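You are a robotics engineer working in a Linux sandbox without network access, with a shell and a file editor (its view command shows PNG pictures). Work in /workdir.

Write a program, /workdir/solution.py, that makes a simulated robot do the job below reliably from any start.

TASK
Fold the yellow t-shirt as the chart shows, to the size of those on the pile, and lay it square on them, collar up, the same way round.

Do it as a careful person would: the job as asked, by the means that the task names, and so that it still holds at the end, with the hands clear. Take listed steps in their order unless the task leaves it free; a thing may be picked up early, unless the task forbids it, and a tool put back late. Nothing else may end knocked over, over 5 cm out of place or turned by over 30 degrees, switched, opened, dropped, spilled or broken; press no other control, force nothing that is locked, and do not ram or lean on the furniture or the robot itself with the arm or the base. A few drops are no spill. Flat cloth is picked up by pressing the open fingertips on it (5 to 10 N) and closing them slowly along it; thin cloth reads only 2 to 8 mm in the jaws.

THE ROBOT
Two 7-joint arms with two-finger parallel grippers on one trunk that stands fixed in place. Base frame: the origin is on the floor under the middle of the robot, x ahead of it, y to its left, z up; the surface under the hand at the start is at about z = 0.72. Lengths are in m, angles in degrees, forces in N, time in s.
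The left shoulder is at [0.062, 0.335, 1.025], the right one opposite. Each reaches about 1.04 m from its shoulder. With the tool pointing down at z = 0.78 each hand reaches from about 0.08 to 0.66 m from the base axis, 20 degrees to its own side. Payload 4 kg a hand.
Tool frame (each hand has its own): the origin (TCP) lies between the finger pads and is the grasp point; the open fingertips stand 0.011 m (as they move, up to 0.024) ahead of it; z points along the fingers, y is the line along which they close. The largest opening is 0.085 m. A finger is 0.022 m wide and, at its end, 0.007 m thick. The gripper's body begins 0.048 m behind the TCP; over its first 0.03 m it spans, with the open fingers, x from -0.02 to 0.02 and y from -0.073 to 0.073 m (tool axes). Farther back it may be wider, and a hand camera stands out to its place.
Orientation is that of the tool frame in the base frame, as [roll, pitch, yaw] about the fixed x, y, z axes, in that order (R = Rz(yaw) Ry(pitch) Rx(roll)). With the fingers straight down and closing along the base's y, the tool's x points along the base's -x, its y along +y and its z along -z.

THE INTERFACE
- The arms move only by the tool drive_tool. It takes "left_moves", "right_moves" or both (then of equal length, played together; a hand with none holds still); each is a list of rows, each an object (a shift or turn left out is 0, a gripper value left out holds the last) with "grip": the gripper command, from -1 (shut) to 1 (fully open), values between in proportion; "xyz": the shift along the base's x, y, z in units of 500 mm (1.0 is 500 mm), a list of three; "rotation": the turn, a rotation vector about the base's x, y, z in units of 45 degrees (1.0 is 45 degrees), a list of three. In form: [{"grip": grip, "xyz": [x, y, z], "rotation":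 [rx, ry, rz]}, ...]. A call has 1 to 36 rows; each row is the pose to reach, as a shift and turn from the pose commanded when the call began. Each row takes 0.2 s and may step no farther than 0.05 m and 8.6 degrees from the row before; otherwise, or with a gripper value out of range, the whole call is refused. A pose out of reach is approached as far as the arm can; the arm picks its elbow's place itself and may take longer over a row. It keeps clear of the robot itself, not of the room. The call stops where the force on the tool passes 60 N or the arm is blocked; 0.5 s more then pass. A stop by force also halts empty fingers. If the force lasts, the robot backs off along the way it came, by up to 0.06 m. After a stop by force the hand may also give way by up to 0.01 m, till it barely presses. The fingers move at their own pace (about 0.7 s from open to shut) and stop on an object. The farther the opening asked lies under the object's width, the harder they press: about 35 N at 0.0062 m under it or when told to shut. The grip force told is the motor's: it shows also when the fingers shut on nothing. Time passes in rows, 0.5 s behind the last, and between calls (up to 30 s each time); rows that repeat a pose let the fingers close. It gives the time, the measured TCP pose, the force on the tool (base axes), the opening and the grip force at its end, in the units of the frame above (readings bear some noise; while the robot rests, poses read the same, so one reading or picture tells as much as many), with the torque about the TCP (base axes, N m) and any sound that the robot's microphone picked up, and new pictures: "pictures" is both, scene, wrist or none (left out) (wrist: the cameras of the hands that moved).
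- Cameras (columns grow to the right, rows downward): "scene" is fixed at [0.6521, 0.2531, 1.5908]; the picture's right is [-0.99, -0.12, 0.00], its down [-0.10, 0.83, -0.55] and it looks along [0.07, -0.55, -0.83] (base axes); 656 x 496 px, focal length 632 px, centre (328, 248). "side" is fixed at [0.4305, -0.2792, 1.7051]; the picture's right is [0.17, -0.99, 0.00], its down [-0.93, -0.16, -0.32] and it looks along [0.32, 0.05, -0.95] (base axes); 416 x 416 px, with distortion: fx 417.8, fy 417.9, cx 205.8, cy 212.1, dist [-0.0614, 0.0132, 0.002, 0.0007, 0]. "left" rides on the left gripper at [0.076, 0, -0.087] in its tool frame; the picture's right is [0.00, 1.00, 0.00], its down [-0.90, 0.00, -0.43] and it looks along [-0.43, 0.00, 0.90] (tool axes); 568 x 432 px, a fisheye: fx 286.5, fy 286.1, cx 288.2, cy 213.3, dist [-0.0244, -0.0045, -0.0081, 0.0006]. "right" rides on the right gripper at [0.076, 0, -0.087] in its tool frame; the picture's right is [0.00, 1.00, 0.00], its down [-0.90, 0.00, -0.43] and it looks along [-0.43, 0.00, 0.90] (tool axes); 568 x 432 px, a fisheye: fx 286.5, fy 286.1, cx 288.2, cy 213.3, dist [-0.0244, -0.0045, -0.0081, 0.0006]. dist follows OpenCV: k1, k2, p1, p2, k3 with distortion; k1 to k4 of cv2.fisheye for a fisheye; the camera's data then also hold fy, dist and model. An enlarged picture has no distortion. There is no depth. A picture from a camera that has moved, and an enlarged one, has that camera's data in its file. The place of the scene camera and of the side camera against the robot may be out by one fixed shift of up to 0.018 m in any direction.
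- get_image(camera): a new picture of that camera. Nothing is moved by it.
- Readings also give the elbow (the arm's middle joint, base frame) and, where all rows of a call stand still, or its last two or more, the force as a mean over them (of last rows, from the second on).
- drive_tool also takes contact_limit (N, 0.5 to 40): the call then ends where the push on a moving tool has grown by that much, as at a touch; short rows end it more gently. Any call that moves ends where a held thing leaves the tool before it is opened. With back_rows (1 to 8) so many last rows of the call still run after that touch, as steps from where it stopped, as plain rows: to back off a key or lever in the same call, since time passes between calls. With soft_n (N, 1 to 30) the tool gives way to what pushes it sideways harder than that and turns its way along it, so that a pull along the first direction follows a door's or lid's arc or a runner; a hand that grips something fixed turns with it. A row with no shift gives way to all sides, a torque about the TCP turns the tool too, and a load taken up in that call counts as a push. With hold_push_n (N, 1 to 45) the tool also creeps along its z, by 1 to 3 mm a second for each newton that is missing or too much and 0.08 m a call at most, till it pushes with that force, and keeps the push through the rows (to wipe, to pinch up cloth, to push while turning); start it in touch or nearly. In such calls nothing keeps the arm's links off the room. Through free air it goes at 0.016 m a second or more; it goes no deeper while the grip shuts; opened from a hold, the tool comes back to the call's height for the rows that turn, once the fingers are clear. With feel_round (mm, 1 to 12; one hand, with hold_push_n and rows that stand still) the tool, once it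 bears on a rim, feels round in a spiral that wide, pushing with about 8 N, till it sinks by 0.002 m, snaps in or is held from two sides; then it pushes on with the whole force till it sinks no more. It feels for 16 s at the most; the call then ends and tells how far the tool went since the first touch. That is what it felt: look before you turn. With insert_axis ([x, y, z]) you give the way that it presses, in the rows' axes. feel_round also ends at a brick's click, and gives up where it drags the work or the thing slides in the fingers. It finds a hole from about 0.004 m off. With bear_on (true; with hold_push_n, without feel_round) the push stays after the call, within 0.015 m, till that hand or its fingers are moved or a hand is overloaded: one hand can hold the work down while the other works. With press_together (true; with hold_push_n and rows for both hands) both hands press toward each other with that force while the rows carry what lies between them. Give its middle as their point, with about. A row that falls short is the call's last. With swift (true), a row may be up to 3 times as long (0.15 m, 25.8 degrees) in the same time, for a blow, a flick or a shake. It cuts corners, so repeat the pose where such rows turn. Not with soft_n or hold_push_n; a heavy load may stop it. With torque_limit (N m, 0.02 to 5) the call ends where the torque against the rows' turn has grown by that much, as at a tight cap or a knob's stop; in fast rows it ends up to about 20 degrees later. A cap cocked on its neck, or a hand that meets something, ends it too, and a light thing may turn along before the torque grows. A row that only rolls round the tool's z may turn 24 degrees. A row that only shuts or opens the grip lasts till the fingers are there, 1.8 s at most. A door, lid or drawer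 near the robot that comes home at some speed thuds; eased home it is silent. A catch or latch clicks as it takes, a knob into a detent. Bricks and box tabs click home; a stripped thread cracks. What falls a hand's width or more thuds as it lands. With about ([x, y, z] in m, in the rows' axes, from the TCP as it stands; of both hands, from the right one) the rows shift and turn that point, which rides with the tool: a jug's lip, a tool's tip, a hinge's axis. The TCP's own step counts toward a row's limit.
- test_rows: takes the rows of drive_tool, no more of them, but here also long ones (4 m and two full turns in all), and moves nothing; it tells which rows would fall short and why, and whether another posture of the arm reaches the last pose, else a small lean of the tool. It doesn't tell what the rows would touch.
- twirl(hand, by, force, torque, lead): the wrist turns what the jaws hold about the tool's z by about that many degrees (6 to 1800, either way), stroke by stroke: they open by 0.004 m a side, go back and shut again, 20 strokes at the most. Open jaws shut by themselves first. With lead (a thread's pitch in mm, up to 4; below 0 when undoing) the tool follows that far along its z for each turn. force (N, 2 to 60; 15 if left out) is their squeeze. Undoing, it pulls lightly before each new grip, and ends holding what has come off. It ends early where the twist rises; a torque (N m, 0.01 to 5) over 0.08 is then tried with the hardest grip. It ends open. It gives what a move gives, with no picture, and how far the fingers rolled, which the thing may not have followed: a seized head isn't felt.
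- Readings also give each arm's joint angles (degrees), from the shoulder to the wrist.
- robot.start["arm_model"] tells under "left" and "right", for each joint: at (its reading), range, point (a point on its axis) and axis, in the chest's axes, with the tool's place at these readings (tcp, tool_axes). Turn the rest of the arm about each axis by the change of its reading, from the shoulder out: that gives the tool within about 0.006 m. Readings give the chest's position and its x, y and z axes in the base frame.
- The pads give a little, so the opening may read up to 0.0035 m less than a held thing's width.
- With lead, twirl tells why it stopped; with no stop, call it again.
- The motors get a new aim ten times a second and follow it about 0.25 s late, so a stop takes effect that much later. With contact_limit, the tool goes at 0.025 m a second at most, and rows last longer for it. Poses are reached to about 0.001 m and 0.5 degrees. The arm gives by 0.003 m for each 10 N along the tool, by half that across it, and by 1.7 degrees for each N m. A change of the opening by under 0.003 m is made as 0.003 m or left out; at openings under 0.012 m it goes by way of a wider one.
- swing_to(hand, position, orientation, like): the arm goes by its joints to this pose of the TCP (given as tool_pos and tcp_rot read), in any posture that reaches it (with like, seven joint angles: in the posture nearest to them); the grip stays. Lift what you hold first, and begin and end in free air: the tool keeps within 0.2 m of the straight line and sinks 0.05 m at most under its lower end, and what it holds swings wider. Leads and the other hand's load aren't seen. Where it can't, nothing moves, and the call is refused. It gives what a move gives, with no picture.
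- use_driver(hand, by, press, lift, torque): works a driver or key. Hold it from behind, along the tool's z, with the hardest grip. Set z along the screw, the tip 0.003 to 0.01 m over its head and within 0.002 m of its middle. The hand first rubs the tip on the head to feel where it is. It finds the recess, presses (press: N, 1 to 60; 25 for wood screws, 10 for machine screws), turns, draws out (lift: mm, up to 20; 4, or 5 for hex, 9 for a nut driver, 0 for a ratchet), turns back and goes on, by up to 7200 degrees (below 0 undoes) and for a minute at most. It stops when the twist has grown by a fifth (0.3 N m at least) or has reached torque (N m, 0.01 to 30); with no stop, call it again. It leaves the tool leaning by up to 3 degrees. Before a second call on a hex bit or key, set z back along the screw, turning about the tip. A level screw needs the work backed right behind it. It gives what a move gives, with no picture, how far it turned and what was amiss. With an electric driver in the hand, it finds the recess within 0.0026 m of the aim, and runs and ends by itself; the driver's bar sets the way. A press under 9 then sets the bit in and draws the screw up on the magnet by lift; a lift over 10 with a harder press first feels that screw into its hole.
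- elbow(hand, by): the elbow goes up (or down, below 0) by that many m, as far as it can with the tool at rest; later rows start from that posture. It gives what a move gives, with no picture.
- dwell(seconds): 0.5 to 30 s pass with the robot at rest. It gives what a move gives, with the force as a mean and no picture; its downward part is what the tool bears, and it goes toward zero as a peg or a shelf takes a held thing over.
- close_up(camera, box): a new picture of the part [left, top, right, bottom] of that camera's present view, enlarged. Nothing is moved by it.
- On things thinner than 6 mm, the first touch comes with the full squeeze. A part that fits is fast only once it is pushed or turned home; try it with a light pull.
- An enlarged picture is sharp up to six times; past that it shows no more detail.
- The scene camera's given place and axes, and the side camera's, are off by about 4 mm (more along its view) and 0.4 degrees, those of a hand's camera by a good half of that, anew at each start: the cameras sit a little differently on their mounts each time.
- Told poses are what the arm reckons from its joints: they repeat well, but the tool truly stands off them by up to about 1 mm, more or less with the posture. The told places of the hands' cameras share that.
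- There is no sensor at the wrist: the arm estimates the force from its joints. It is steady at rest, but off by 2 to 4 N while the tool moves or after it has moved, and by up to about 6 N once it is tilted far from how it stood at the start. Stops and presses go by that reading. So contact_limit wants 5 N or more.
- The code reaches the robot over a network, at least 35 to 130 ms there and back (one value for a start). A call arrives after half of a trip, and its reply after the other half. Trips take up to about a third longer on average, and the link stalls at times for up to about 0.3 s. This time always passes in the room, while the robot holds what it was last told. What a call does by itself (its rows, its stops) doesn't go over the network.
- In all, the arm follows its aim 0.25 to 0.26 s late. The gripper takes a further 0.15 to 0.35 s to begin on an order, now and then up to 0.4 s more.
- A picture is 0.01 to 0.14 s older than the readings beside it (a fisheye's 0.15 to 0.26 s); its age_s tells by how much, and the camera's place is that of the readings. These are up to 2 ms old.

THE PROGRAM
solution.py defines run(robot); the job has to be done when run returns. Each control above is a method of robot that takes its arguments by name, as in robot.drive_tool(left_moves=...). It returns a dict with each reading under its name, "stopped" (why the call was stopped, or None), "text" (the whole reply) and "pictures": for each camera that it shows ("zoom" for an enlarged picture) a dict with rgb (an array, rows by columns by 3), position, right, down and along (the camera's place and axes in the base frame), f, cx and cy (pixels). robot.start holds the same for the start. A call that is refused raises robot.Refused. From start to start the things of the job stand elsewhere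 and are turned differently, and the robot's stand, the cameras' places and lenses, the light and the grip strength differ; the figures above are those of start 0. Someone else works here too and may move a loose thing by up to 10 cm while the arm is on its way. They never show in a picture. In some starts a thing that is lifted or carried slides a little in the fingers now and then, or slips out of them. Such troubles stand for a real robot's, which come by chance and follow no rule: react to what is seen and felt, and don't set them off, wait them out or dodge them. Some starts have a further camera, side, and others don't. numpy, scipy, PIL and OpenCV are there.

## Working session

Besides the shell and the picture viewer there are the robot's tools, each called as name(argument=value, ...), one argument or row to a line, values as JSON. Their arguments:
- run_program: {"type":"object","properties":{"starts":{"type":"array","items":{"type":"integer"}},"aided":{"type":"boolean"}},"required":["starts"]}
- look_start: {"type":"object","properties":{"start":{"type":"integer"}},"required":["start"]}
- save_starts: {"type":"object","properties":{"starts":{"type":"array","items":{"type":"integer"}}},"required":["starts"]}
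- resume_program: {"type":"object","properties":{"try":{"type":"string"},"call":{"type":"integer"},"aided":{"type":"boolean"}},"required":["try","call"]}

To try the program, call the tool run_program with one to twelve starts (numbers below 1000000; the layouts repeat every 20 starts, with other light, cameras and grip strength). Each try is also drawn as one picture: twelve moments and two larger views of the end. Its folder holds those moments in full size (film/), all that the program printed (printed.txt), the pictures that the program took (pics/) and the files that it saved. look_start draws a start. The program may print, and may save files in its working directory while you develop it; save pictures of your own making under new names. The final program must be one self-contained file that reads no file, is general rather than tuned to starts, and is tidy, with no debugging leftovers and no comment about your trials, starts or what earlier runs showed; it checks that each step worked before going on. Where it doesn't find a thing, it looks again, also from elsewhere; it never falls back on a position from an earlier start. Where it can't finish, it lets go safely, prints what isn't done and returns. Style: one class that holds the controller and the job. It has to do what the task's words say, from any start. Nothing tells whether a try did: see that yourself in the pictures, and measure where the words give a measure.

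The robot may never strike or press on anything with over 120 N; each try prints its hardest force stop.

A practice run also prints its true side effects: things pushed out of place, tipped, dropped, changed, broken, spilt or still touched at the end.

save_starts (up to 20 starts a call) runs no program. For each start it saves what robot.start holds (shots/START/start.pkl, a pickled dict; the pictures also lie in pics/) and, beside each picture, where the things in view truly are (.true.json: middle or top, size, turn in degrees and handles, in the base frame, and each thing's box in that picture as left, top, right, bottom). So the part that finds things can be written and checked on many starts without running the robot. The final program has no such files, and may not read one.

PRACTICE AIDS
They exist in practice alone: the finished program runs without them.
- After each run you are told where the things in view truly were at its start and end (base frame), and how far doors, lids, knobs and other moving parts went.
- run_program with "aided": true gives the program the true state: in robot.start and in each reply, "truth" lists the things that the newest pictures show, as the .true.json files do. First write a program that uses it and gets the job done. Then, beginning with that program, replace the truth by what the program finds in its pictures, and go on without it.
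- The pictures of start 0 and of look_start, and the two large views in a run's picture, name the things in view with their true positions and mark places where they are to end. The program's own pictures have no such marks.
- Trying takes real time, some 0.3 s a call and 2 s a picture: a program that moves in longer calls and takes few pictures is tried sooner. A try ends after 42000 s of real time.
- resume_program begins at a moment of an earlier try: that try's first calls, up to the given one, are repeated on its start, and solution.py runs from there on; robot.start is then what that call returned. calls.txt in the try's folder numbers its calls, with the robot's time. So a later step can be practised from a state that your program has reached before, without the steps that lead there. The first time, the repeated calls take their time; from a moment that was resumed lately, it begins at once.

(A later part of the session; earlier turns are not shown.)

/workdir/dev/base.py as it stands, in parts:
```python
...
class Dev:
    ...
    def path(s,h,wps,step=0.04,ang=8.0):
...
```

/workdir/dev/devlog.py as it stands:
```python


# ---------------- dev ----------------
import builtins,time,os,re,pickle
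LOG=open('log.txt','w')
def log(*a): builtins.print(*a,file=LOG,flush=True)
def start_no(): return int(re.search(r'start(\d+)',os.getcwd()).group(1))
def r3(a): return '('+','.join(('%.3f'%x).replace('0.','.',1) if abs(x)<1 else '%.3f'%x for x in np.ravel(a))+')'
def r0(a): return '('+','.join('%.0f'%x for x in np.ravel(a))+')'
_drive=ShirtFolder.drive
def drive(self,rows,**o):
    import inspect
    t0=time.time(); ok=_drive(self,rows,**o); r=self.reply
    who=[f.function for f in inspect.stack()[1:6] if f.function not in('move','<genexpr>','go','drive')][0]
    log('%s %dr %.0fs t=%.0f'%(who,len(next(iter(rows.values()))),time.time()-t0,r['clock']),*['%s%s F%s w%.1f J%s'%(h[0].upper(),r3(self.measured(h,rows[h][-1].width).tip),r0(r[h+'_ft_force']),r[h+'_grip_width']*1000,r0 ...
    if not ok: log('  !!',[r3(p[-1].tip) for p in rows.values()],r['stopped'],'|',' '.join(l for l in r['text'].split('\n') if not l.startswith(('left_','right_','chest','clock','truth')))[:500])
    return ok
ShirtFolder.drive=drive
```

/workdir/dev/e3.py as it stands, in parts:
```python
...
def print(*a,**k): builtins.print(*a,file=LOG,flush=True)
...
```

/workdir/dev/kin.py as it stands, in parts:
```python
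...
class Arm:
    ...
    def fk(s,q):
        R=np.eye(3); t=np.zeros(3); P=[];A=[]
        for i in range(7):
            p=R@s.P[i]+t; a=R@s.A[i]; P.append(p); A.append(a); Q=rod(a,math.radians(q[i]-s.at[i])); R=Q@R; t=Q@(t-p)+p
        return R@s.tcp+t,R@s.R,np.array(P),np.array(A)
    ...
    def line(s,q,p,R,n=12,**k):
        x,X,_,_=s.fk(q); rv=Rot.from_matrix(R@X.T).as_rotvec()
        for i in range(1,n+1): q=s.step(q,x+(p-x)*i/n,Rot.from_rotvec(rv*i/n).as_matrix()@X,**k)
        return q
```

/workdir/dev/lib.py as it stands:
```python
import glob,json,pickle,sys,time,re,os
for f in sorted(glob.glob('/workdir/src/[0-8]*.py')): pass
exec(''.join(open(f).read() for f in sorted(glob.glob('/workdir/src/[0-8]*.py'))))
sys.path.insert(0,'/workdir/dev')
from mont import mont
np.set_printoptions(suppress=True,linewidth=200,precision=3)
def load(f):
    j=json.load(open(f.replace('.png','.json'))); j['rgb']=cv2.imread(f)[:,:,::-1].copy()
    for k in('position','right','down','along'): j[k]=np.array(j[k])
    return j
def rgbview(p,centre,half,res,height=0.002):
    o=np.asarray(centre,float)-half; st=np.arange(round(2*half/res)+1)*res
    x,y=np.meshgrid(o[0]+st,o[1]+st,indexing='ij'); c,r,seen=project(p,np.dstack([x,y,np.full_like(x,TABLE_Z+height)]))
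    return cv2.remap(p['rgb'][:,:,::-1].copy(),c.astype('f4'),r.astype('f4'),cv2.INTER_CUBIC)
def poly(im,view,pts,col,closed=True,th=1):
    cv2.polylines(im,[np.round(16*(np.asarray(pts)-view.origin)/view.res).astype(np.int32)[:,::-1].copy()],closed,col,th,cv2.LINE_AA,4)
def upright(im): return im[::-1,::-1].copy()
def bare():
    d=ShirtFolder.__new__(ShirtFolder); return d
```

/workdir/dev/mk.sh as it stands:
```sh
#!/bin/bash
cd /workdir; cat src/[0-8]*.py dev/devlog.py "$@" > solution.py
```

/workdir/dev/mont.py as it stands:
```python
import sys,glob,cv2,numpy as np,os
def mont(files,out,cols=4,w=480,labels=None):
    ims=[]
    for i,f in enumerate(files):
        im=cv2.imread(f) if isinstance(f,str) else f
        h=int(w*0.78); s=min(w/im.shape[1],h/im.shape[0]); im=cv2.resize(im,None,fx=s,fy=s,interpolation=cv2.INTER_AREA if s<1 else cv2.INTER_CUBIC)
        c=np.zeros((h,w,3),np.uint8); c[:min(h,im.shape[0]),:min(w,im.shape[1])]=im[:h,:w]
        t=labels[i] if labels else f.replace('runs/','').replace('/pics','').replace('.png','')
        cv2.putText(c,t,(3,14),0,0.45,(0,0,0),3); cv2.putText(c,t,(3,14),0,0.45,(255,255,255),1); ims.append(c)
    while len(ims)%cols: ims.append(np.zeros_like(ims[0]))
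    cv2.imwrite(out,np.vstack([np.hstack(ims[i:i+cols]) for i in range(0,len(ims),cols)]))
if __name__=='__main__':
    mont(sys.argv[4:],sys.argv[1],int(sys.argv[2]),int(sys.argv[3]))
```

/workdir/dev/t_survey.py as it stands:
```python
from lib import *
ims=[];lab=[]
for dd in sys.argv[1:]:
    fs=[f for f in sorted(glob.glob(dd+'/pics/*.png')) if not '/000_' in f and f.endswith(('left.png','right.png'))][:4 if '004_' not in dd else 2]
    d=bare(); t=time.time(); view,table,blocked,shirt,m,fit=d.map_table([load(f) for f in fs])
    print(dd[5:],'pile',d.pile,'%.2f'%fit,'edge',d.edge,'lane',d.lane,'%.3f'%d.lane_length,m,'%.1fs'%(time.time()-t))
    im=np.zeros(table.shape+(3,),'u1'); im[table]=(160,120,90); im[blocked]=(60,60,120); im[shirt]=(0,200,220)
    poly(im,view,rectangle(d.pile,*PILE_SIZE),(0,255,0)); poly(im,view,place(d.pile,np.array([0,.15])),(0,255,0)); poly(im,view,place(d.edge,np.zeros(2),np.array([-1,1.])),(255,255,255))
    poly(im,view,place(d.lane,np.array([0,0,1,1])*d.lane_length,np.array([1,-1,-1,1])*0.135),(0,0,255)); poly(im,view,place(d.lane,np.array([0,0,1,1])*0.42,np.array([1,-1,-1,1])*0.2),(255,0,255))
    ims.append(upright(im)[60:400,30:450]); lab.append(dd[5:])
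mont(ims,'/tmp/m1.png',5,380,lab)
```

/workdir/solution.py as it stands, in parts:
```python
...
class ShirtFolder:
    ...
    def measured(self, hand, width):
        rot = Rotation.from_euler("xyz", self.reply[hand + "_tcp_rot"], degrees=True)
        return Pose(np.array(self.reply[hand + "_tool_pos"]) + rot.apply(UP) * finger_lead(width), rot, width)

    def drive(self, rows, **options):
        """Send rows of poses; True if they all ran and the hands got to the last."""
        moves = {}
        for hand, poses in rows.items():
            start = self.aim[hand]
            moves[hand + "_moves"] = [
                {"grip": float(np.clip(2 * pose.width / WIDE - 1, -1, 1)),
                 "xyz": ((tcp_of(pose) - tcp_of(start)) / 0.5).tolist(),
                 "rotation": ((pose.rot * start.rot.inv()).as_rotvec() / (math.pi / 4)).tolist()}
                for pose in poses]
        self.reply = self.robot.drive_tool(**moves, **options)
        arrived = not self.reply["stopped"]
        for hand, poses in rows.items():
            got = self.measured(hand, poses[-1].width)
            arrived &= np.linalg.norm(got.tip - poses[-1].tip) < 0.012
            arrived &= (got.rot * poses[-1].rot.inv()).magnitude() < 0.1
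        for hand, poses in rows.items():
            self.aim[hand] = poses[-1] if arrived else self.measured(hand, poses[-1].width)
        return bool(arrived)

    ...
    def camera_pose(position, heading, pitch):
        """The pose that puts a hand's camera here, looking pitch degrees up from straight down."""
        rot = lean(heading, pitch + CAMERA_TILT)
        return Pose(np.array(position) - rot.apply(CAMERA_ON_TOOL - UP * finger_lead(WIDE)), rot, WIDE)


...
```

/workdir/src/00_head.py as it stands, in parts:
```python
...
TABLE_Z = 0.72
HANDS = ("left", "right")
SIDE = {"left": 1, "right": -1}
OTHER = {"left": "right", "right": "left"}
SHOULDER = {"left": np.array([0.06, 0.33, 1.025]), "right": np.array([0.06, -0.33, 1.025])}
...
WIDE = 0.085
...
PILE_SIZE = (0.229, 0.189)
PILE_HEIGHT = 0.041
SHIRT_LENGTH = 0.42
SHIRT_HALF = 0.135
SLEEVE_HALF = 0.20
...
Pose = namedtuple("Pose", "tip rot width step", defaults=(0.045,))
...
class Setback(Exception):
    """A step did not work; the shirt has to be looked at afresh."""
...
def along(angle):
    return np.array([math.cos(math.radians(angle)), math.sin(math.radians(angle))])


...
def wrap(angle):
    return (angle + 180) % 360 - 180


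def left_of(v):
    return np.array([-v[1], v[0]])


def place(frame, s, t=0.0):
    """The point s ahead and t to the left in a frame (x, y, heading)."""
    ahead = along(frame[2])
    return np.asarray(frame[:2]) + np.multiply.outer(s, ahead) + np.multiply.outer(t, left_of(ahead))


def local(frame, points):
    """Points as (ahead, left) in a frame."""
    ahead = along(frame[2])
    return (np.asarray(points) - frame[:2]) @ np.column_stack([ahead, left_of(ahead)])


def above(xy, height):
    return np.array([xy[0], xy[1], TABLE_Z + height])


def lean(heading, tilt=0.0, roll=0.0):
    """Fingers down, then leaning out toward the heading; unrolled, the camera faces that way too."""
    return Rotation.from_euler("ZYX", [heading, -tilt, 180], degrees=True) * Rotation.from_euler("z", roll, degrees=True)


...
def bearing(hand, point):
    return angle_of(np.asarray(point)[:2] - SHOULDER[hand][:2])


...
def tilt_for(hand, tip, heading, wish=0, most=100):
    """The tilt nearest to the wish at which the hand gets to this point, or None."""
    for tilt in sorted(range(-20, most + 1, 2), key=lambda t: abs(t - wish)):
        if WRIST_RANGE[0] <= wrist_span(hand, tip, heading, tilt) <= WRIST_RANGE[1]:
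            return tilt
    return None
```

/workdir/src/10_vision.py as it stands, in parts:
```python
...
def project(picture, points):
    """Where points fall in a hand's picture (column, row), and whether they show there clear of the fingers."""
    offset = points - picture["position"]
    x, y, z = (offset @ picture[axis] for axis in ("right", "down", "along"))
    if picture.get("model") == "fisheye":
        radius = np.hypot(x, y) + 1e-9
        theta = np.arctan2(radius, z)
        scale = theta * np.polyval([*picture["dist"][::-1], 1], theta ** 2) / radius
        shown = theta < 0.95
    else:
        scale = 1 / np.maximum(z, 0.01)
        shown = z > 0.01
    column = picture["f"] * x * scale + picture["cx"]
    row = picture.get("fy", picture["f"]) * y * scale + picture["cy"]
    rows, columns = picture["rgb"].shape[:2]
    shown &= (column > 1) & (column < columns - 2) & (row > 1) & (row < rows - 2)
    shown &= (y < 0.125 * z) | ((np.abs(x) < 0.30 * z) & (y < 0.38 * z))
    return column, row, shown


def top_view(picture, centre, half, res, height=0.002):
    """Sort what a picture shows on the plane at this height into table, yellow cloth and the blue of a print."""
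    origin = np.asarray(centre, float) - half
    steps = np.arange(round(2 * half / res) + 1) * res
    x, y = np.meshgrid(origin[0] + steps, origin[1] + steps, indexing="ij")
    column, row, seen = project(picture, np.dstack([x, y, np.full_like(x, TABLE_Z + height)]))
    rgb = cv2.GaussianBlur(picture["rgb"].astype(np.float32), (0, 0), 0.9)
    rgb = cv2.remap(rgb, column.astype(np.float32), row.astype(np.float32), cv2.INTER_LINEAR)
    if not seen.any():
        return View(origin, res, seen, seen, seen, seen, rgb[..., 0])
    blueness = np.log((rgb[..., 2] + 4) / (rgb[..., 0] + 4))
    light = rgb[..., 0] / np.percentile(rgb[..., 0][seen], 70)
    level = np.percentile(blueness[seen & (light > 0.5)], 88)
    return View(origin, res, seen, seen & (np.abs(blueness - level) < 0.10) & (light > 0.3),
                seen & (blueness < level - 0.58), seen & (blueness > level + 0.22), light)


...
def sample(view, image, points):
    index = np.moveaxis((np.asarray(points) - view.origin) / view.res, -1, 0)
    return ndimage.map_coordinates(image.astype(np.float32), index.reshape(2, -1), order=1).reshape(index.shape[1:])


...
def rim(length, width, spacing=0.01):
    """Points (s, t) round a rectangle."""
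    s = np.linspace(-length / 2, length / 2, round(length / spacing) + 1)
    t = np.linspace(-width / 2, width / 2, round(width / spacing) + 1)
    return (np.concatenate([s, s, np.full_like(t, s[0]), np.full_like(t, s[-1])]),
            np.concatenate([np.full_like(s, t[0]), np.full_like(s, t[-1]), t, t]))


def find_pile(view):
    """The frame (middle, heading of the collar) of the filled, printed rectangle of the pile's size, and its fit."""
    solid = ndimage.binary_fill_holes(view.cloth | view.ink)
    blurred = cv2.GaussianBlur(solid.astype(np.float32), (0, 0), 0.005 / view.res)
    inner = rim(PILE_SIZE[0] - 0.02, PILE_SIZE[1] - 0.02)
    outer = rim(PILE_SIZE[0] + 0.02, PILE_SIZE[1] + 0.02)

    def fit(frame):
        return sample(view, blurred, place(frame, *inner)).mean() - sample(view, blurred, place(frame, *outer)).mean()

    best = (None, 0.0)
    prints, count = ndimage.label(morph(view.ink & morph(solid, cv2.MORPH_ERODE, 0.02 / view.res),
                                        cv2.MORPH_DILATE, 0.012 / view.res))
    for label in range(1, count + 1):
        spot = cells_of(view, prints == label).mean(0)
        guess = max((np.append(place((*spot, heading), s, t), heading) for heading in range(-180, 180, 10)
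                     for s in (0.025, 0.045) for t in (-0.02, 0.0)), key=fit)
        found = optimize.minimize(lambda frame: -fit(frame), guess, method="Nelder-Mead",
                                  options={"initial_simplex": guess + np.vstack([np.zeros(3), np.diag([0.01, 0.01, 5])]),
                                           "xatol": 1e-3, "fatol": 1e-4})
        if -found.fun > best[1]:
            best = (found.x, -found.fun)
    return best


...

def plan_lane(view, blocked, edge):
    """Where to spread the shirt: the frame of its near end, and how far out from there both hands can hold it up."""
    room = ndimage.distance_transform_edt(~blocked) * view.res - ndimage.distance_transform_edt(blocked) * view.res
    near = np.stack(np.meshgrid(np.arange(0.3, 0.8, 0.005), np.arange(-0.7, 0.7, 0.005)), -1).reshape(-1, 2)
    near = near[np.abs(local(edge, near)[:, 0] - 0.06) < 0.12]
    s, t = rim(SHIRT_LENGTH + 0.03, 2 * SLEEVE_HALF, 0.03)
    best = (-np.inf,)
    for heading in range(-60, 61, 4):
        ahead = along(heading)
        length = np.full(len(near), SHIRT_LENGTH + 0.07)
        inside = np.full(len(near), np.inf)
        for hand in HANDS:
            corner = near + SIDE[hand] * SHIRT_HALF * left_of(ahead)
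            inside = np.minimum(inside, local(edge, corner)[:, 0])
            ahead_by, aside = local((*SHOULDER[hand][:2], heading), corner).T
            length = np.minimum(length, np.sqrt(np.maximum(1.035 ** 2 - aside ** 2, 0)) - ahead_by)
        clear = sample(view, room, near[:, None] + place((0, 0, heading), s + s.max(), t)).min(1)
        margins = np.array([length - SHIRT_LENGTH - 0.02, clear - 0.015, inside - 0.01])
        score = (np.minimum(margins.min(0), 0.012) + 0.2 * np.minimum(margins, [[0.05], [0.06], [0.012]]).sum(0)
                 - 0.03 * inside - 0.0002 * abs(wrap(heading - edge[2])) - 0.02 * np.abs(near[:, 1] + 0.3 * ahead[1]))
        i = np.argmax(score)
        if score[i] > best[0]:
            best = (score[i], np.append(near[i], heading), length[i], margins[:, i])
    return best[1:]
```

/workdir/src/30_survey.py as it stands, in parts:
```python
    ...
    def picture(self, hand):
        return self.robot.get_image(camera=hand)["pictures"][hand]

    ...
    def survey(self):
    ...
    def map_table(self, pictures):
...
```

```bash
cd /workdir; python - <<'E'
s=open('src/10_vision.py').read()
s=s.replace('''    light = rgb[..., 0] / np.percentile(rgb[..., 0][seen], 70)
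    level = np.percentile(blueness[seen & (light > 0.5)], 88)
''','''    light = rgb[..., 0] / np.percentile(rgb[..., 0][seen], 70)
    bluest = np.sort(blueness[seen & (light > 0.45)])
    level = bluest[max(len(bluest) // 2, len(bluest) - round(0.08 / res ** 2))]
''')
open('src/10_vision.py','w').write(s)
E
cat > /tmp/t.py <<'E'
import sys; sys.path.insert(0,'/workdir/dev')
from lib import *
ims=[]
for f in ['runs/008_start0/pics/005_right.png','runs/008_start1/pics/005_right.png','runs/008_start1/pics/004_left.png']:
    p=load(f); v=top_view(p,(0.6,0),0.95,0.004,PILE_HEIGHT); print(find_pile(v))
    im=np.zeros(v.seen.shape+(3,),'u1'); im[v.seen]=60; im[v.table]=(160,120,90); im[v.cloth]=(0,200,220); im[v.ink]=(255,0,0); ims.append(upright(im))
cv2.imwrite('/tmp/m1.png',np.hstack(ims))
E
python /tmp/t.py
```

```text
(array([  0.683,  -0.441, -14.351]), np.float64(0.5506901741027832))
(None, 0.0)
(None, 0.0)
```

View /tmp/m1.png

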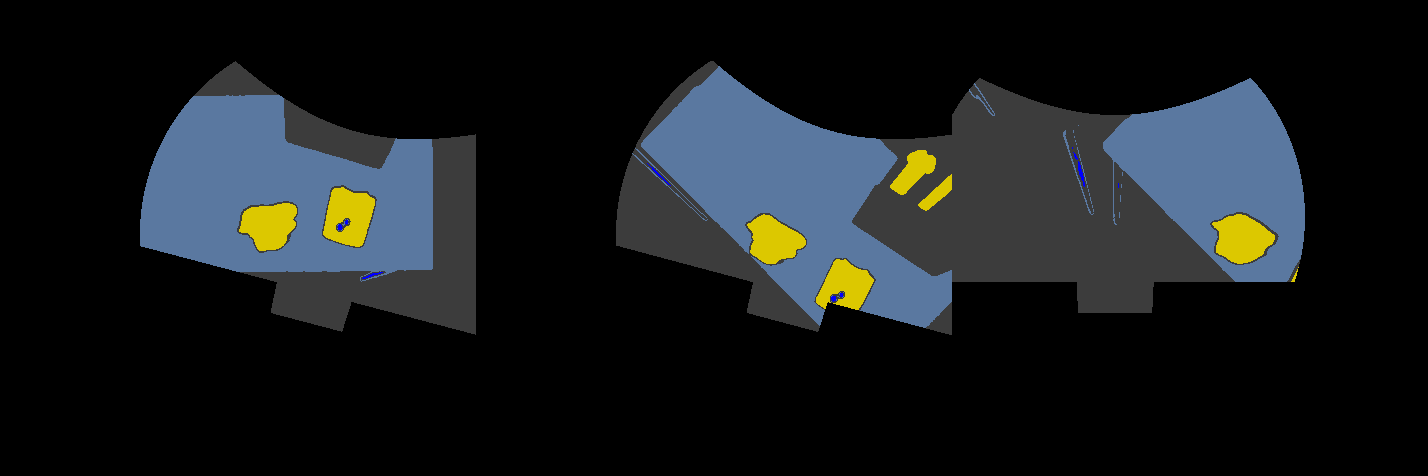

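```bash
cd /workdir; python - <<'E'
s=open('src/10_vision.py').read()
s=s.replace("outer = rim(PILE_SIZE[0] + 0.02, PILE_SIZE[1] + 0.02)","outer = rim(PILE_SIZE[0] + 0.035, PILE_SIZE[1] + 0.035)")
open('src/10_vision.py','w').write(s)
s=open('src/00_head.py').read()
s+='''

def reach(hand, xy, height, heading, tilt=0, most=60, roll=0, width=0.0, step=0.045):
    """The pose that has the fingers' lowest corner this high over xy, as near to the heading and tilt as can be."""
    outward = wrap(bearing(hand, xy) - heading)
    for turned in np.linspace(0, outward, 2 + int(abs(outward) / 4)):
        found = tilt_for(hand, above(xy, height), heading + turned, tilt, most)
        if found is not None:
            rot = lean(heading + turned, found, roll)
            corner = 0.011 * abs(rot.as_matrix()[2, 0])
            return Pose(above(xy, height + corner), rot, width, step)
    raise Setback("a place is out of reach")
'''
open('src/00_head.py','w').write(s)
E
cat > src/40_spread.py <<'E'

    def parked(self, hand, busy):
        """A pose of waiting, well to its own side of the place where the other hand is busy."""
        heading = bearing(hand, busy + SIDE[hand] * 0.40 * left_of(along(self.lane[2])))
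        if hand == "right":
            heading = max(heading, min(bearing(hand, self.pile), 0))
        return Pose(above(SHOULDER[hand][:2] + 0.54 * along(heading), 0.32), lean(heading, 10), WIDE)

    def clear_of_table(self, hand):
        pose = self.aim[hand]
        return pose._replace(tip=above(pose.tip, max(0.12, pose.tip[2] - TABLE_Z)), step=0.045)

    def look_from(self, hand, xy, height, heading, pitch):
        other = OTHER[hand]
        self.go({hand: [self.clear_of_table(hand), self.camera_pose(above(xy, height), heading, pitch)],
                 other: [self.clear_of_table(other), self.parked(other, xy)]})
        return self.picture(hand)

    def look_at_lane(self):
        xy = place(self.lane, 0.055)
        hand = "left" if xy[1] > -0.02 else "right"
        return self.look_from(hand, xy, 0.54, self.lane[2], 2)

    def pair(self, s, height, half, tilt, most=100, **more):
        """Poses of both hands side by side in the lane."""
        return {hand: reach(hand, place(self.lane, s, SIDE[hand] * half), height, self.lane[2] - SIDE[hand] * 20,
                            tilt, most, **more) for hand in HANDS}

    def go_pairs(self, *pairs, **options):
        return self.go({hand: [pair[hand] for pair in pairs] for hand in HANDS}, **options)
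E
python - <<'E'
s=open('/workdir/dev/devlog.py').read()
s=s.replace("not in('move','<genexpr>','go','drive')","not in('move','<genexpr>','go','drive','go_pairs')")
s=s.replace("J%s'%","J%s e%.2f'%").replace("r0(r[h+'_joint angles'])) for h in rows])","r0(r[h+'_joint angles']),r[h+'_elbow'][1]) for h in rows])")
s+='''
_swing=ShirtFolder.swing
def swing(self,hand,pose):
    t0=time.time(); ok=_swing(self,hand,pose); r=self.reply
    log('swing %.0fs t=%.0f'%(time.time()-t0,r['clock']),hand,ok,r0(r[hand+'_joint angles']),r3(r[hand+'_elbow']),'' if ok else r['text'][-300:]); return ok
ShirtFolder.swing=swing
'''
open('/workdir/dev/devlog.py','w').write(s)
E
cat > dev/e4.py <<'E'

def dry(robot):
    d=ShirtFolder(robot); d.survey(); log('PILE',r3(d.pile),'EDGE',r3(d.edge),'LANE',r3(d.lane),d.lane_length,'SHIRT',r3(d.shirt_at))
    c=d.pile[:2]; h='right' if c[1]<-0.02 else 'left'; b=bearing(h,c)
    d.look_from(h,c-0.08*along(b),0.40,b,0); robot.close_up(camera=h,box=[164,40,404,250])
    d.look_at_lane(); F=d.lane_length
    for k in range(2):
        d.go_pairs(d.pair(0.40 if k else 0.05,0.12,0.12,0),d.pair(0.40 if k else 0.05,0.075,0.12,0))
        d.go_pairs(d.pair(0.3,0.25,0.12,25),d.pair(0.25,0.46,0.12,40))
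        d.go_pairs(d.pair(F,0.46,0.125,40))
        d.go_pairs(d.pair(F,0.42,0.125,40),d.pair(F/2,0.24,0.125,35),d.pair(0.0,0.075,0.125,30))
        d.look_at_lane()
    o=OTHER[h]; u=along(d.pile[2]); p=place(d.lane,0.0)
    s=1 if wrap(d.lane[2]-bearing(h,p))>wrap(bearing(h,c)-d.pile[2]) else -1; s*=(1 if start_no()%2 else -1); log('ROLL',s,d.lane[2]-bearing(h,p),d.pile[2]-bearing(h,c))
    d.go({o:[d.parked(o,p if o=='left' else c)],h:[reach(h,p,0.25,d.lane[2],10,roll=s*90),reach(h,p,0.07,d.lane[2],30,roll=s*90)]})
    p=place(d.lane,0.08)
    d.go({h:[reach(h,p,0.28,d.lane[2],0,roll=r*s) for r in(90,0,-90)]})
    d.go({h:[reach(h,c+u*0.12,0.29,d.pile[2],30,roll=-s*90)]})
    d.go({h:[reach(h,c-u*0.11,0.08,d.pile[2],45,roll=-s*90)]})
def run(robot):
    try: dry(robot)
    except Exception:
        import traceback; log(traceback.format_exc()); print('EXC')
E
cat > dev/stub.py <<'E'
import sys,os,pickle,numpy as np,math,json,glob,cv2
sys.path.insert(0,'/workdir/dev')
from kin import *
def loadpic(f):
    j=json.load(open(f.replace('.png','.json'))); j['rgb']=cv2.imread(f)[:,:,::-1].copy()
    for k in('position','right','down','along'): j[k]=np.array(j[k])
    return j
class Stub:
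    """kinematics by min-norm IK; pictures replayed from a list"""
    class Refused(Exception): pass
    def __init__(s,n,pics):
        s.start=pickle.load(open(f'/workdir/shots/{n%20}/start.pkl','rb')); s.o=dict(s.start); s.pics=list(pics); s.arm={h:Arm(h) for h in('left','right')}
        s.q={h:np.array(s.o[h+'_joint angles']) for h in s.arm}; s.cmd={h:(np.array(s.o[h+'_tool_pos']),Rot.from_euler('xyz',s.o[h+'_tcp_rot'],degrees=True)) for h in s.arm}
        s.emin=9; s.gap=9; s.notes=[]; s.lim=0; s.shut={h:0 for h in s.arm}
    def read(s,h):
        p,R=s.cmd[h]; s.o[h+'_tool_pos']=p.round(4).tolist(); s.o[h+'_tcp_rot']=R.as_euler('xyz',degrees=True).round(2).tolist()
        s.o[h+'_joint angles']=s.q[h].round(1).tolist(); s.o[h+'_elbow']=s.arm[h].fk(s.q[h])[2][3].tolist()
    def watch(s):
        C={}
        for h in s.arm:
            x,X,P,_=s.arm[h].fk(s.q[h]); t=np.linspace(0,1,8)[:,None]; z=X[:,2]
            pts=[P[1]+(P[3]-P[1])*t,P[3]+(P[5]-P[3])*t,P[5]+(x-z*0.06-P[5])*t,x+z*0.02-z*0.08*t,[x+X@[0.076,0,-0.087]]]
            C[h]=(np.vstack(pts),np.r_[[0.047]*24,np.linspace(0.012,0.045,8),0.025])
            if h=='right': s.emin=min(s.emin,P[3][1],P[5][1])
        g=(np.linalg.norm(C['left'][0][:,None]-C['right'][0],axis=2)-C['left'][1][:,None]-C['right'][1]).min()
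        if g<s.gap: s.gap=g; s.gap_at=s.o['clock']
    def drive_tool(s,**a):
        hs=[h for h in s.arm if h+'_moves' in a]; n=len(a[hs[0]+'_moves']); base=dict(s.cmd); assert 1<=n<=36
        for i in range(n):
            for h in hs:
                r=a[h+'_moves'][i]; q=base[h][0]+np.array(r['xyz'])*0.5; Q=Rot.from_rotvec(np.array(r['rotation'])*math.pi/4)*base[h][1]; lp,lr=s.cmd[h]
                k=3 if a.get('swift') else 1
                assert np.linalg.norm(q-lp)<=0.05*k and np.degrees((lr.inv()*Q).magnitude())<=8.6*k,(np.linalg.norm(q-lp),np.degrees((lr.inv()*Q).magnitude())); assert -1<=r['grip']<=1
                s.q[h]=s.arm[h].line(s.q[h],q,Q.as_matrix(),n=1,it=12); s.cmd[h]=(q,Q); x=s.arm[h].fk(s.q[h])[0]
                if np.linalg.norm(x-q)>0.004: s.notes.append('short %s t=%.0f %s'%(h,s.o['clock'],s.q[h].round()))
                s.o[h+'_grip_width']=max(0.004,(r['grip']+1)*0.0425)
            s.o['clock']+=0.2; s.watch()
        for h in hs: s.read(h)
        s.o['clock']+=0.6; s.o['stopped']=None; return dict(s.o)
    def swing_to(s,hand,position,orientation,like):
        R=Rot.from_euler('xyz',orientation,degrees=True); s.q[hand]=s.arm[hand].line(np.array(like,float),np.array(position),R.as_matrix()); s.cmd[hand]=(np.array(position),R); s.read(hand); s.o['clock']+=3; return dict(s.o)
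    def get_image(s,camera):
        f=s.pics.pop(0) if len(s.pics)>1 else s.pics[0]; return dict(pictures={camera:loadpic(f)},truth=[])
    def close_up(s,**k): return dict(pictures={'zoom':loadpic(s.pics[0])},truth=[])
def play(n,pics,fn='run'):
    os.makedirs(f'/tmp/x_start{n}',exist_ok=True); os.chdir(f'/tmp/x_start{n}'); g={}
    exec(compile(open('/workdir/solution.py').read(),'solution.py','exec'),g); r=Stub(n,pics); g[fn](r)
    print(n,'t %.0f emin %.2f gap %.3f at %.0f'%(r.o['clock'],r.emin,r.gap,r.gap_at),r.notes[:2],len(r.notes)); return r
E
dev/mk.sh dev/e4.py; cat > /tmp/t.py <<'E'
import sys; sys.path.insert(0,'/workdir/dev')
from stub import *
for s in (0,4,9,16,18):
    a=sorted(glob.glob(f'/workdir/runs/004_start{s}/pics/00[34]_*t.png'))
    play(s,a+a)
E
python /tmp/t.py; cat /tmp/x_start16/log.txt
```

```text
0 t 52 emin -0.42 gap 0.138 at 13 [] 0
4 t 54 emin -0.59 gap 0.143 at 14 [] 0
EXC
9 t 14 emin -0.30 gap 0.118 at 10 ['short left t=13 [-36.  63. -31.   2.   3. 117.  68.]', 'short left t=13 [-27.  83. -27.   2.   4. 117.  72.]'] 2
16 t 59 emin -0.31 gap 0.110 at 16 [] 0
EXC
18 t 40 emin -0.31 gap 0.041 at 14 [] 0
swing 0s t=3 left True (-23,4,-0,97,-0,54,0) (.083,.345,1.445) 
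swing 0s t=6 right True (45,4,-0,97,-0,54,0) (.083,-.315,1.445) 
survey 3r 0s t=7 L(.613,.554,1.097) F(0,0,0) w85.0 J(-23,10,-0,101,-0,23,0) e0.36 R(.476,.097,1.097) F(0,0,0) w85.0 J(45,10,-0,101,-0,23,0) e-0.28
PILE (.714,.114,-.167) EDGE (.484,.439,.102) LANE (.555,.695,-36.000) 0.49 SHIRT (.675,.364)
look_from 11r 0s t=10 L(.613,.147,.999) F(0,0,0) w85.0 J(8,23,-15,92,10,41,-8) e0.31 R(.557,-.119,1.040) F(0,0,0) w85.0 J(29,24,9,75,-4,71,4) e-0.25
look_from 14r 0s t=13 L(.581,.676,1.138) F(0,0,0) w85.0 J(-52,45,-21,29,-12,100,71) e0.57 R(.284,.162,1.040) F(0,0,0) w85.0 J(61,25,-7,75,3,70,-2) e-0.18
dry 14r 0s t=17 L(.666,.763,.800) F(0,0,0) w4.0 J(-51,74,-18,27,-10,76,85) e0.65 R(.525,.569,.806) F(0,0,0) w4.0 J(80,94,66,30,-8,1,-63) e0.08
dry 12r 0s t=20 L(.828,.645,1.191) F(0,0,0) w4.0 J(-54,69,-50,25,-41,67,85) e0.65 R(.687,.451,1.191) F(0,0,0) w4.0 J(73,72,74,28,-8,17,-59) e0.05
dry 6r 0s t=22 L(1.025,.508,1.191) F(0,0,0) w4.0 J(-31,73,-52,25,-47,29,94) e0.54 R(.878,.306,1.191) F(0,0,0) w4.0 J(45,70,37,27,15,-12,-49) e-0.06
dry 16r 0s t=25 L(.628,.796,.801) F(0,0,0) w4.0 J(-56,74,-18,27,-13,79,90) e0.67 R(.482,.594,.806) F(0,0,0) w4.0 J(79,90,46,30,-8,-3,-42) e0.08
look_from 13r 0s t=29 L(.581,.676,1.138) F(0,0,0) w85.0 J(-52,45,-19,29,-14,101,72) e0.57 R(.284,.162,1.040) F(0,0,0) w85.0 J(57,25,-14,75,7,71,-5) e-0.18
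dry 16r 0s t=32 L(.949,.557,.805) F(0,0,0) w4.0 J(-37,88,-38,28,-35,41,93) e0.59 R(.808,.363,.806) F(0,0,0) w4.0 J(53,90,40,30,-1,-9,-40) e0.00
dry 10r 0s t=35 L(.828,.645,1.191) F(0,0,0) w4.0 J(-53,69,-48,25,-42,68,86) e0.65 R(.687,.451,1.191) F(0,0,0) w4.0 J(74,74,85,28,-27,18,-49) e0.06
dry 6r 0s t=37 L(1.025,.508,1.191) F(0,0,0) w4.0 J(-31,72,-51,25,-48,29,95) e0.54 R(.878,.306,1.191) F(0,0,0) w4.0 J(42,68,20,27,9,-11,-27) e-0.07
dry 16r 0s t=41 L(.628,.796,.801) F(0,0,0) w4.0 J(-56,74,-16,27,-15,79,90) e0.67 R(.482,.594,.806) F(0,0,0) w4.0 J(78,89,41,30,-30,-4,-14) e0.08
look_from 13r 0s t=44 L(.581,.676,1.138) F(0,0,0) w85.0 J(-51,45,-17,29,-15,101,72) e0.56 R(.284,.162,1.040) F(0,0,0) w85.0 J(72,24,11,75,-6,71,4) e-0.16
ROLL 1 -72.40408856307911 18.13823995624745
dry 15r 0s t=47 R(.579,-.181,1.040) F(0,0,0) w85.0 J(34,26,30,76,-15,72,12) e-0.23 L(.555,.695,.790) F(0,0,0) w4.0 J(-70,60,-36,74,1,50,175) e0.67
dry 27r 0s t=53 L(.620,.648,1.000) F(0,0,0) w4.0 J(-29,52,5,28,-4,100,-23) e0.49
dry 13r 0s t=57 L(.834,.113,1.010) F(0,0,0) w4.0 J(24,52,16,36,-4,64,-106) e0.20
dry 7r 0s t=59 L(.604,.114,.800) F(0,0,0) w4.0 J(60,47,37,121,-3,-17,-128) e0.06
```

```bash
cd /workdir; tail -8 /tmp/x_start9/log.txt /tmp/x_start18/log.txt | cut -c1-200; cat > /tmp/t.py <<'E'
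import sys; sys.path.insert(0,'/workdir/dev')
from lib import *
for n in (9,16,18,3,4,17):
    a=sorted(glob.glob(f'/workdir/runs/004_start{n}/pics/00[34]_*t.png')); d=bare(); view,table,blocked,shirt,m,fit=d.map_table([load(f) for f in a]); edge=d.edge
    room = ndimage.distance_transform_edt(~blocked) * view.res - ndimage.distance_transform_edt(blocked) * view.res
    near = np.stack(np.meshgrid(np.arange(0.3, 0.8, 0.005), np.arange(-0.7, 0.7, 0.005)), -1).reshape(-1, 2)
    near = near[np.abs(local(edge, near)[:, 0] - 0.06) < 0.12]
    s, t = rim(SHIRT_LENGTH + 0.03, 2 * SLEEVE_HALF, 0.03); print(n,d.pile,edge)
    for heading in range(-40, 41, 10):
        ahead = along(heading); length = np.full(len(near), 0.6); inside = np.full(len(near), np.inf)
        for hand in HANDS:
            corner = near + SIDE[hand] * SHIRT_HALF * left_of(ahead)
            inside = np.minimum(inside, local(edge, corner)[:, 0])
            ahead_by, aside = local((*SHOULDER[hand][:2], heading), corner).T
            length = np.minimum(length, np.sqrt(np.maximum(1.035 ** 2 - aside ** 2, 0)) - ahead_by)
        clear = sample(view, room, near[:, None] + place((0, 0, heading), s + s.max(), t)).min(1)
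        M=np.array([length - SHIRT_LENGTH - 0.02, clear - 0.015, inside - 0.01]); i=np.argmax(M.min(0)-0.03*np.abs(near[:,1]))
        print('  ',heading,near[i],M[:,i],[round(np.linalg.norm(near[i]+SIDE[h]*0.135*left_of(ahead)-SHOULDER[h][:2]),2) for h in HANDS])
E
python /tmp/t.py
```

```text
9 [ 0.702  0.086 18.409] [0.527 0.313 0.333]
   -40 [0.635 0.67 ] [0.027 0.013 0.013] [np.float64(0.8), np.float64(1.02)]
   -30 [0.595 0.605] [-0.008 -0.009 -0.008] [np.float64(0.72), np.float64(0.94)]
   -20 [0.555 0.53 ] [-0.01  -0.028 -0.028] [np.float64(0.63), np.float64(0.86)]
   -10 [0.525 0.45 ] [-0.013 -0.038 -0.035] [np.float64(0.55), np.float64(0.78)]
   0 [0.495 0.13 ] [ 0.108 -0.041 -0.044] [np.float64(0.44), np.float64(0.54)]
   10 [0.51  0.105] [ 0.054 -0.049 -0.051] [np.float64(0.44), np.float64(0.56)]
   20 [0.515 0.05 ] [ 0.035 -0.071 -0.069] [np.float64(0.44), np.float64(0.56)]
   30 [0.52 0.02] [ 0.02  -0.083 -0.085] [np.float64(0.44), np.float64(0.58)]
   40 [0.55 0.12] [-0.075 -0.072 -0.074] [np.float64(0.42), np.float64(0.67)]
16 [ 0.714  0.114 -0.167] [0.484 0.439 0.102]
   -40 [0.56  0.695] [ 0.139 -0.025 -0.02 ] [np.float64(0.75), np.float64(1.01)]
   -30 [0.545 0.675] [-0.018 -0.012 -0.016] [np.float64(0.72), np.float64(0.98)]
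   -20 [0.52 0.59] [-0.024 -0.023 -0.02 ] [np.float64(0.64), np.float64(0.89)]
   -10 [0.495 0.48 ] [-0.002 -0.02  -0.022] [np.float64(0.54), np.float64(0.79)]
   0 [0.475 0.415] [-0.019 -0.019 -0.019] [np.float64(0.47), np.float64(0.74)]
   10 [0.475 0.14 ] [ 0.073 -0.043 -0.042] [np.float64(0.4), np.float64(0.55)]
   20 [0.485 0.1  ] [ 0.041 -0.059 -0.055] [np.float64(0.39), np.float64(0.56)]
   30 [0.495 0.055] [ 0.026 -0.075 -0.067] [np.float64(0.4), np.float64(0.57)]
   40 [0.505 0.04 ] [ 0.007 -0.075 -0.076] [np.float64(0.4), np.float64(0.59)]
18 [ 0.721 -0.102 16.6  ] [ 0.487  0.207 -0.288]
   -40 [0.635 0.535] [0.047 0.048 0.05 ] [np.float64(0.73), np.float64(0.9)]
   -30 [0.605 0.53 ] [0.045 0.04  0.039] [np.float64(0.69), np.float64(0.88)]
   -20 [0.565 0.475] [0.024 0.023 0.021] [np.float64(0.61), np.float64(0.82)]
   -10 [0.53  0.405] [0.013 0.013 0.009] [np.float64(0.54), np.float64(0.75)]
   0 [0.505 0.33 ] [0.007 0.008 0.007] [np.float64(0.47), np.float64(0.69)]
   10 [0.51 0.24] [-0.007 -0.008 -0.011] [np.float64(0.43), np.float64(0.64)]
   20 [0.525 0.16 ] [-0.023 -0.02  -0.019] [np.float64(0.42), np.float64(0.63)]
   30 [0.525 0.125] [-0.036 -0.038 -0.04 ] [np.float64(0.41), np.float64(0.63)]
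   40 [0.53 0.1 ] [-0.047 -0.052 -0.054] [np.float64(0.4), np.float64(0.65)]
3 [  0.504  -0.534 -41.069] [  0.531  -0.274 -44.661]
   -40 [ 0.515 -0.205] [-0.098 -0.058 -0.081] [np.float64(0.69), np.float64(0.37)]
   -30 [ 0.43  -0.325] [-0.083 -0.069 -0.08 ] [np.float64(0.69), np.float64(0.32)]
   -20 [ 0.43 -0.37] [-0.071 -0.062 -0.071] [np.float64(0.71), np.float64(0.36)]
   -10 [ 0.4   -0.455] [-0.053 -0.043 -0.053] [np.float64(0.75), np.float64(0.41)]
   0 [ 0.385 -0.52 ] [-0.017 -0.037 -0.036] [np.float64(0.79), np.float64(0.46)]
   10 [ 0.605 -0.33 ] [-0.026 -0.023 -0.028] [np.float64(0.74), np.float64(0.58)]
   20 [ 0.625 -0.38 ] [0.01  0.01  0.009] [np.float64(0.78), np.float64(0.64)]
   30 [ 0.625 -0.41 ] [0.024 0.022 0.022] [np.float64(0.8), np.float64(0.66)]
   40 [ 0.63 -0.43] [0.046 0.034 0.036] [np.float64(0.82), np.float64(0.69)]
4 [  0.4    -0.571 -55.571] [  0.333  -0.35  -44.53 ]
   -40 [ 0.445 -0.205] [-0.044 -0.043 -0.042] [np.float64(0.64), np.float64(0.3)]
   -30 [ 0.445 -0.245] [-0.04  -0.036 -0.038] [np.float64(0.64), np.float64(0.32)]
   -20 [ 0.48 -0.25] [-0.033 -0.031 -0.031] [np.float64(0.65), np.float64(0.38)]
   -10 [ 0.495 -0.285] [-0.019 -0.014 -0.017] [np.float64(0.67), np.float64(0.42)]
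   0 [ 0.515 -0.32 ] [0.003 0.008 0.004] [np.float64(0.69), np.float64(0.47)]
   10 [ 0.54  -0.355] [0.033 0.04  0.031] [np.float64(0.72), np.float64(0.53)]
   20 [ 0.59  -0.345] [0.048 0.07  0.048] [np.float64(0.73), np.float64(0.59)]
   30 [ 0.6   -0.335] [0.045 0.103 0.04 ] [np.float64(0.72), np.float64(0.62)]
   40 [ 0.61  -0.325] [0.05  0.144 0.036] [np.float64(0.72), np.float64(0.64)]
17 [  0.495  -0.416 -53.712] [  0.446  -0.234 -44.456]
   -40 [ 0.4  -0.25] [-0.042 -0.043 -0.042] [np.float64(0.64), np.float64(0.25)]
   -30 [ 0.305 -0.38 ] [-0.036 -0.041 -0.042] [np.float64(0.67), np.float64(0.24)]
   -20 [ 0.575 -0.125] [-0.051 -0.048 -0.05 ] [np.float64(0.65), np.float64(0.48)]
   -10 [ 0.585 -0.16 ] [-0.039 -0.038 -0.039] [np.float64(0.65), np.float64(0.5)]
   0 [ 0.6   -0.195] [-0.021 -0.02  -0.022] [np.float64(0.67), np.float64(0.54)]
   10 [ 0.62  -0.235] [0.002 0.004 0.005] [np.float64(0.69), np.float64(0.58)]
   20 [ 0.615 -0.275] [0.018 0.018 0.018] [np.float64(0.7), np.float64(0.61)]
   30 [ 0.61  -0.305] [0.031 0.028 0.027] [np.float64(0.71), np.float64(0.62)]
   40 [ 0.62 -0.31] [0.035 0.041 0.033] [np.float64(0.72), np.float64(0.65)]tail: option used in invalid context -- 8
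```

```bash
cd /workdir; python - <<'E'
s=open('src/10_vision.py').read()
a=s.index('def plan_lane')
s=s[:a]+'''def plan_lane(view, blocked, edge):
    """Where to spread the shirt: the frame of its near end, and how far out from there both hands can hold it up."""
    room = ndimage.distance_transform_edt(~blocked) * view.res - ndimage.distance_transform_edt(blocked) * view.res
    near = np.stack(np.meshgrid(np.arange(0.3, 0.8, 0.005), np.arange(-0.7, 0.7, 0.005)), -1).reshape(-1, 2)
    near = near[np.abs(local(edge, near)[:, 0] - 0.07) < 0.12]
    s, t = (grid.ravel() for grid in np.meshgrid(np.linspace(0, SHIRT_LENGTH, 12), np.linspace(-1, 1, 7)))
    t = t * np.interp(s, [0.23, 0.27, 0.37, SHIRT_LENGTH], [SHIRT_HALF, SLEEVE_HALF, SLEEVE_HALF, SHIRT_HALF])
    best = (-np.inf,)
    for heading in range(-40, 41, 4):
        length, inside, askew = SHIRT_LENGTH + 0.07, np.inf, 0
        for hand in HANDS:
            corner = near + place((0, 0, heading), 0, SIDE[hand] * 0.125)
            inside = np.minimum(inside, local(edge, corner)[:, 0])
            ahead, aside = local((*SHOULDER[hand][:2], heading), corner).T
            length = np.minimum(length, np.sqrt(np.maximum(1.035 ** 2 - aside ** 2, 0)) - ahead)
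            askew = np.maximum(askew, np.abs(np.arctan2(aside, ahead + 0.2)))
        clear = sample(view, room, near[:, None] + place((0, 0, heading), s, t)).min(1)
        margins = np.array([length - SHIRT_LENGTH, clear - 0.01, inside - 0.005])
        score = (np.minimum(margins.min(0), 0.012) + 0.2 * np.minimum(margins, [[0.06], [0.06], [0.02]]).sum(0)
                 - 0.03 * inside - 0.03 * askew ** 2)
        i = np.argmax(score)
        if score[i] > best[0]:
            best = (score[i], np.append(near[i], heading), length[i], margins[:, i])
    return best[1:]
'''
open('src/10_vision.py','w').write(s)
E
python dev/t_survey.py runs/004_start{0,3,4,6,9,16,17,18}; dev/mk.sh dev/e4.py; cat > /tmp/t.py <<'E'
import sys; sys.path.insert(0,'/workdir/dev')
from stub import *
for s in (0,3,4,9,16,17,18):
    a=sorted(glob.glob(f'/workdir/runs/004_start{s}/pics/00[34]_*t.png'))
    play(s,a+a)
E
python /tmp/t.py; for s in 9 18; do tail -n 12 /tmp/x_start$s/log.txt | cut -c1-200; done
```

```text
004_start0 pile [  0.667  -0.427 -15.408] 0.63 edge [ 0.484 -0.412  0.216] lane [ 0.52 -0.04 -4.  ] 0.490 [0.07  0.061 0.023] 1.2s
004_start3 pile [  0.504  -0.534 -41.069] 0.58 edge [  0.531  -0.274 -44.661] lane [ 0.645 -0.345 20.   ] 0.433 [0.013 0.06  0.013] 0.6s
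004_start4 pile [  0.4    -0.571 -55.571] 0.62 edge [  0.333  -0.35  -44.53 ] lane [ 0.575 -0.285 12.   ] 0.479 [0.059 0.145 0.018] 0.6s
004_start6 pile [ 0.647 -0.287 15.648] 0.57 edge [ 0.487 -0.291  0.736] lane [0.525 0.08  8.   ] 0.490 [0.07  0.102 0.022] 1.2s
004_start9 pile [ 0.702  0.086 18.409] 0.54 edge [0.527 0.313 0.333] lane [  0.62    0.605 -36.   ] 0.482 [0.062 0.012 0.016] 1.1s
004_start16 pile [ 0.714  0.114 -0.167] 0.57 edge [0.484 0.439 0.102] lane [ 0.5    0.465 -8.   ] 0.415 [-0.005 -0.005 -0.006] 1.1s
004_start17 pile [  0.495  -0.416 -53.712] 0.58 edge [  0.446  -0.234 -44.456] lane [ 0.63 -0.22 12.  ] 0.445 [0.025 0.059 0.013] 0.6s
004_start18 pile [ 0.721 -0.102 16.6  ] 0.54 edge [ 0.487  0.207 -0.288] lane [0.505 0.275 0.   ] 0.472 [0.052 0.032 0.012] 1.1s
0 t 53 emin -0.42 gap 0.138 at 13 [] 0
3 t 54 emin -0.58 gap 0.119 at 13 [] 0
4 t 54 emin -0.57 gap 0.141 at 14 [] 0
9 t 57 emin -0.30 gap 0.088 at 40 [] 0
EXC
16 t 26 emin -0.31 gap 0.116 at 14 [] 0
17 t 53 emin -0.54 gap 0.143 at 53 [] 0
18 t 52 emin -0.31 gap 0.138 at 12 [] 0
dry 15r 0s t=25 L(.694,.706,.801) F(0,0,0) w4.0 J(-47,74,-18,27,-13,78,89) e0.63 R(.547,.504,.805) F(0,0,0) w4.0 J(83,90,56,31,19,24,-87) e0.09
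look_from 12r 0s t=28 L(.646,.586,1.138) F(0,0,0) w85.0 J(-41,42,-17,34,-14,94,64) e0.52 R(.350,.125,1.040) F(0,0,0) w85.0 J(49,25,-13,75,7,71,-5) e-0.20
dry 15r 0s t=32 L(1.014,.467,.805) F(0,0,0) w4.0 J(-26,87,-35,28,-34,26,82) e0.52 R(.873,.273,.806) F(0,0,0) w4.0 J(54,94,65,31,-8,0,-62) e0.00
dry 10r 0s t=34 L(.893,.555,1.191) F(0,0,0) w4.0 J(-45,75,-57,26,-45,61,94) e0.62 R(.752,.361,1.191) F(0,0,0) w4.0 J(70,73,80,28,-4,26,-66) e0.05
dry 6r 0s t=36 L(1.083,.423,1.191) F(0,0,0) w4.0 J(-18,72,-54,26,-65,-1,116) e0.46 R(.936,.221,1.191) F(0,0,0) w4.0 J(44,72,54,27,5,-8,-56) e-0.06
dry 15r 0s t=40 L(.694,.706,.801) F(0,0,0) w4.0 J(-45,73,-5,27,-26,79,92) e0.62 R(.547,.504,.805) F(0,0,0) w4.0 J(85,94,72,31,-9,24,-74) e0.09
look_from 12r 0s t=43 L(.646,.586,1.138) F(0,0,0) w85.0 J(-37,41,-2,34,-24,95,67) e0.50 R(.350,.125,1.040) F(0,0,0) w85.0 J(64,24,11,75,-6,71,4) e-0.17
ROLL -1 -62.154335778313 39.22493213400484
dry 15r 0s t=46 R(.587,-.211,1.040) F(0,0,0) w85.0 J(30,26,28,76,-14,72,11) e-0.24 L(.620,.605,.790) F(0,0,0) w4.0 J(-39,52,4,80,-44,51,17) e0.54
dry 27r 0s t=52 L(.685,.558,1.000) F(0,0,0) w4.0 J(-25,52,-6,31,-2,94,147) e0.47
dry 11r 0s t=55 L(.816,.124,1.010) F(0,0,0) w4.0 J(28,54,16,33,6,71,50) e0.18
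dry 7r 0s t=57 L(.598,.051,.800) F(0,0,0) w4.0 J(75,55,45,102,20,16,2) e-0.01
dry 15r 0s t=21 L(.505,.400,.801) F(0,0,0) w4.0 J(-51,37,-38,130,-19,-4,64) e0.53 R(.505,.150,.801) F(0,0,0) w4.0 J(72,47,27,93,-5,18,-32) e-0.04
look_from 9r 0s t=24 L(.538,.275,1.138) F(0,0,0) w85.0 J(-10,4,-21,91,7,59,-12) e0.34 R(.560,-.125,1.040) F(0,0,0) w85.0 J(34,25,19,76,-9,71,7) e-0.24
dry 13r 0s t=27 L(.905,.395,.800) F(0,0,0) w4.0 J(-14,73,-23,29,9,55,29) e0.44 R(.905,.155,.804) F(0,0,0) w4.0 J(40,80,28,31,-16,19,-15) e-0.07
dry 10r 0s t=30 L(.755,.395,1.187) F(0,0,0) w4.0 J(-30,32,-32,52,-1,64,28) e0.45 R(.755,.155,1.188) F(0,0,0) w4.0 J(49,46,30,30,-10,58,-15) e-0.10
dry 6r 0s t=31 L(.977,.400,1.190) F(0,0,0) w4.0 J(-24,57,-40,28,-6,41,41) e0.48 R(.977,.150,1.191) F(0,0,0) w4.0 J(35,69,29,27,-17,-9,-10) e-0.11
dry 15r 0s t=35 L(.505,.400,.801) F(0,0,0) w4.0 J(-50,36,-36,130,1,-3,44) e0.52 R(.505,.150,.801) F(0,0,0) w4.0 J(77,49,36,93,-27,20,-14) e-0.02
look_from 9r 0s t=37 L(.538,.275,1.138) F(0,0,0) w85.0 J(-26,5,-38,90,10,59,-15) e0.35 R(.560,-.125,1.040) F(0,0,0) w85.0 J(46,27,38,76,-19,73,15) e-0.20
ROLL 1 -53.6641354331081 -2.4300205034756317
dry 18r 0s t=42 L(.487,.661,1.040) F(0,0,0) w85.0 J(-48,26,-17,75,9,71,-6) e0.47 R(.505,.275,.790) F(0,0,0) w4.0 J(85,74,64,51,-39,59,-138) e0.07
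dry 27r 0s t=48 R(.585,.275,1.000) F(0,0,0) w4.0 J(74,62,49,30,-9,70,35) e0.03
dry 10r 0s t=50 R(.836,-.068,1.010) F(0,0,0) w4.0 J(26,54,25,33,-23,66,95) e-0.19
dry 7r 0s t=52 R(.615,-.133,.800) F(0,0,0) w4.0 J(9,43,-17,124,-22,-32,114) e-0.29
```

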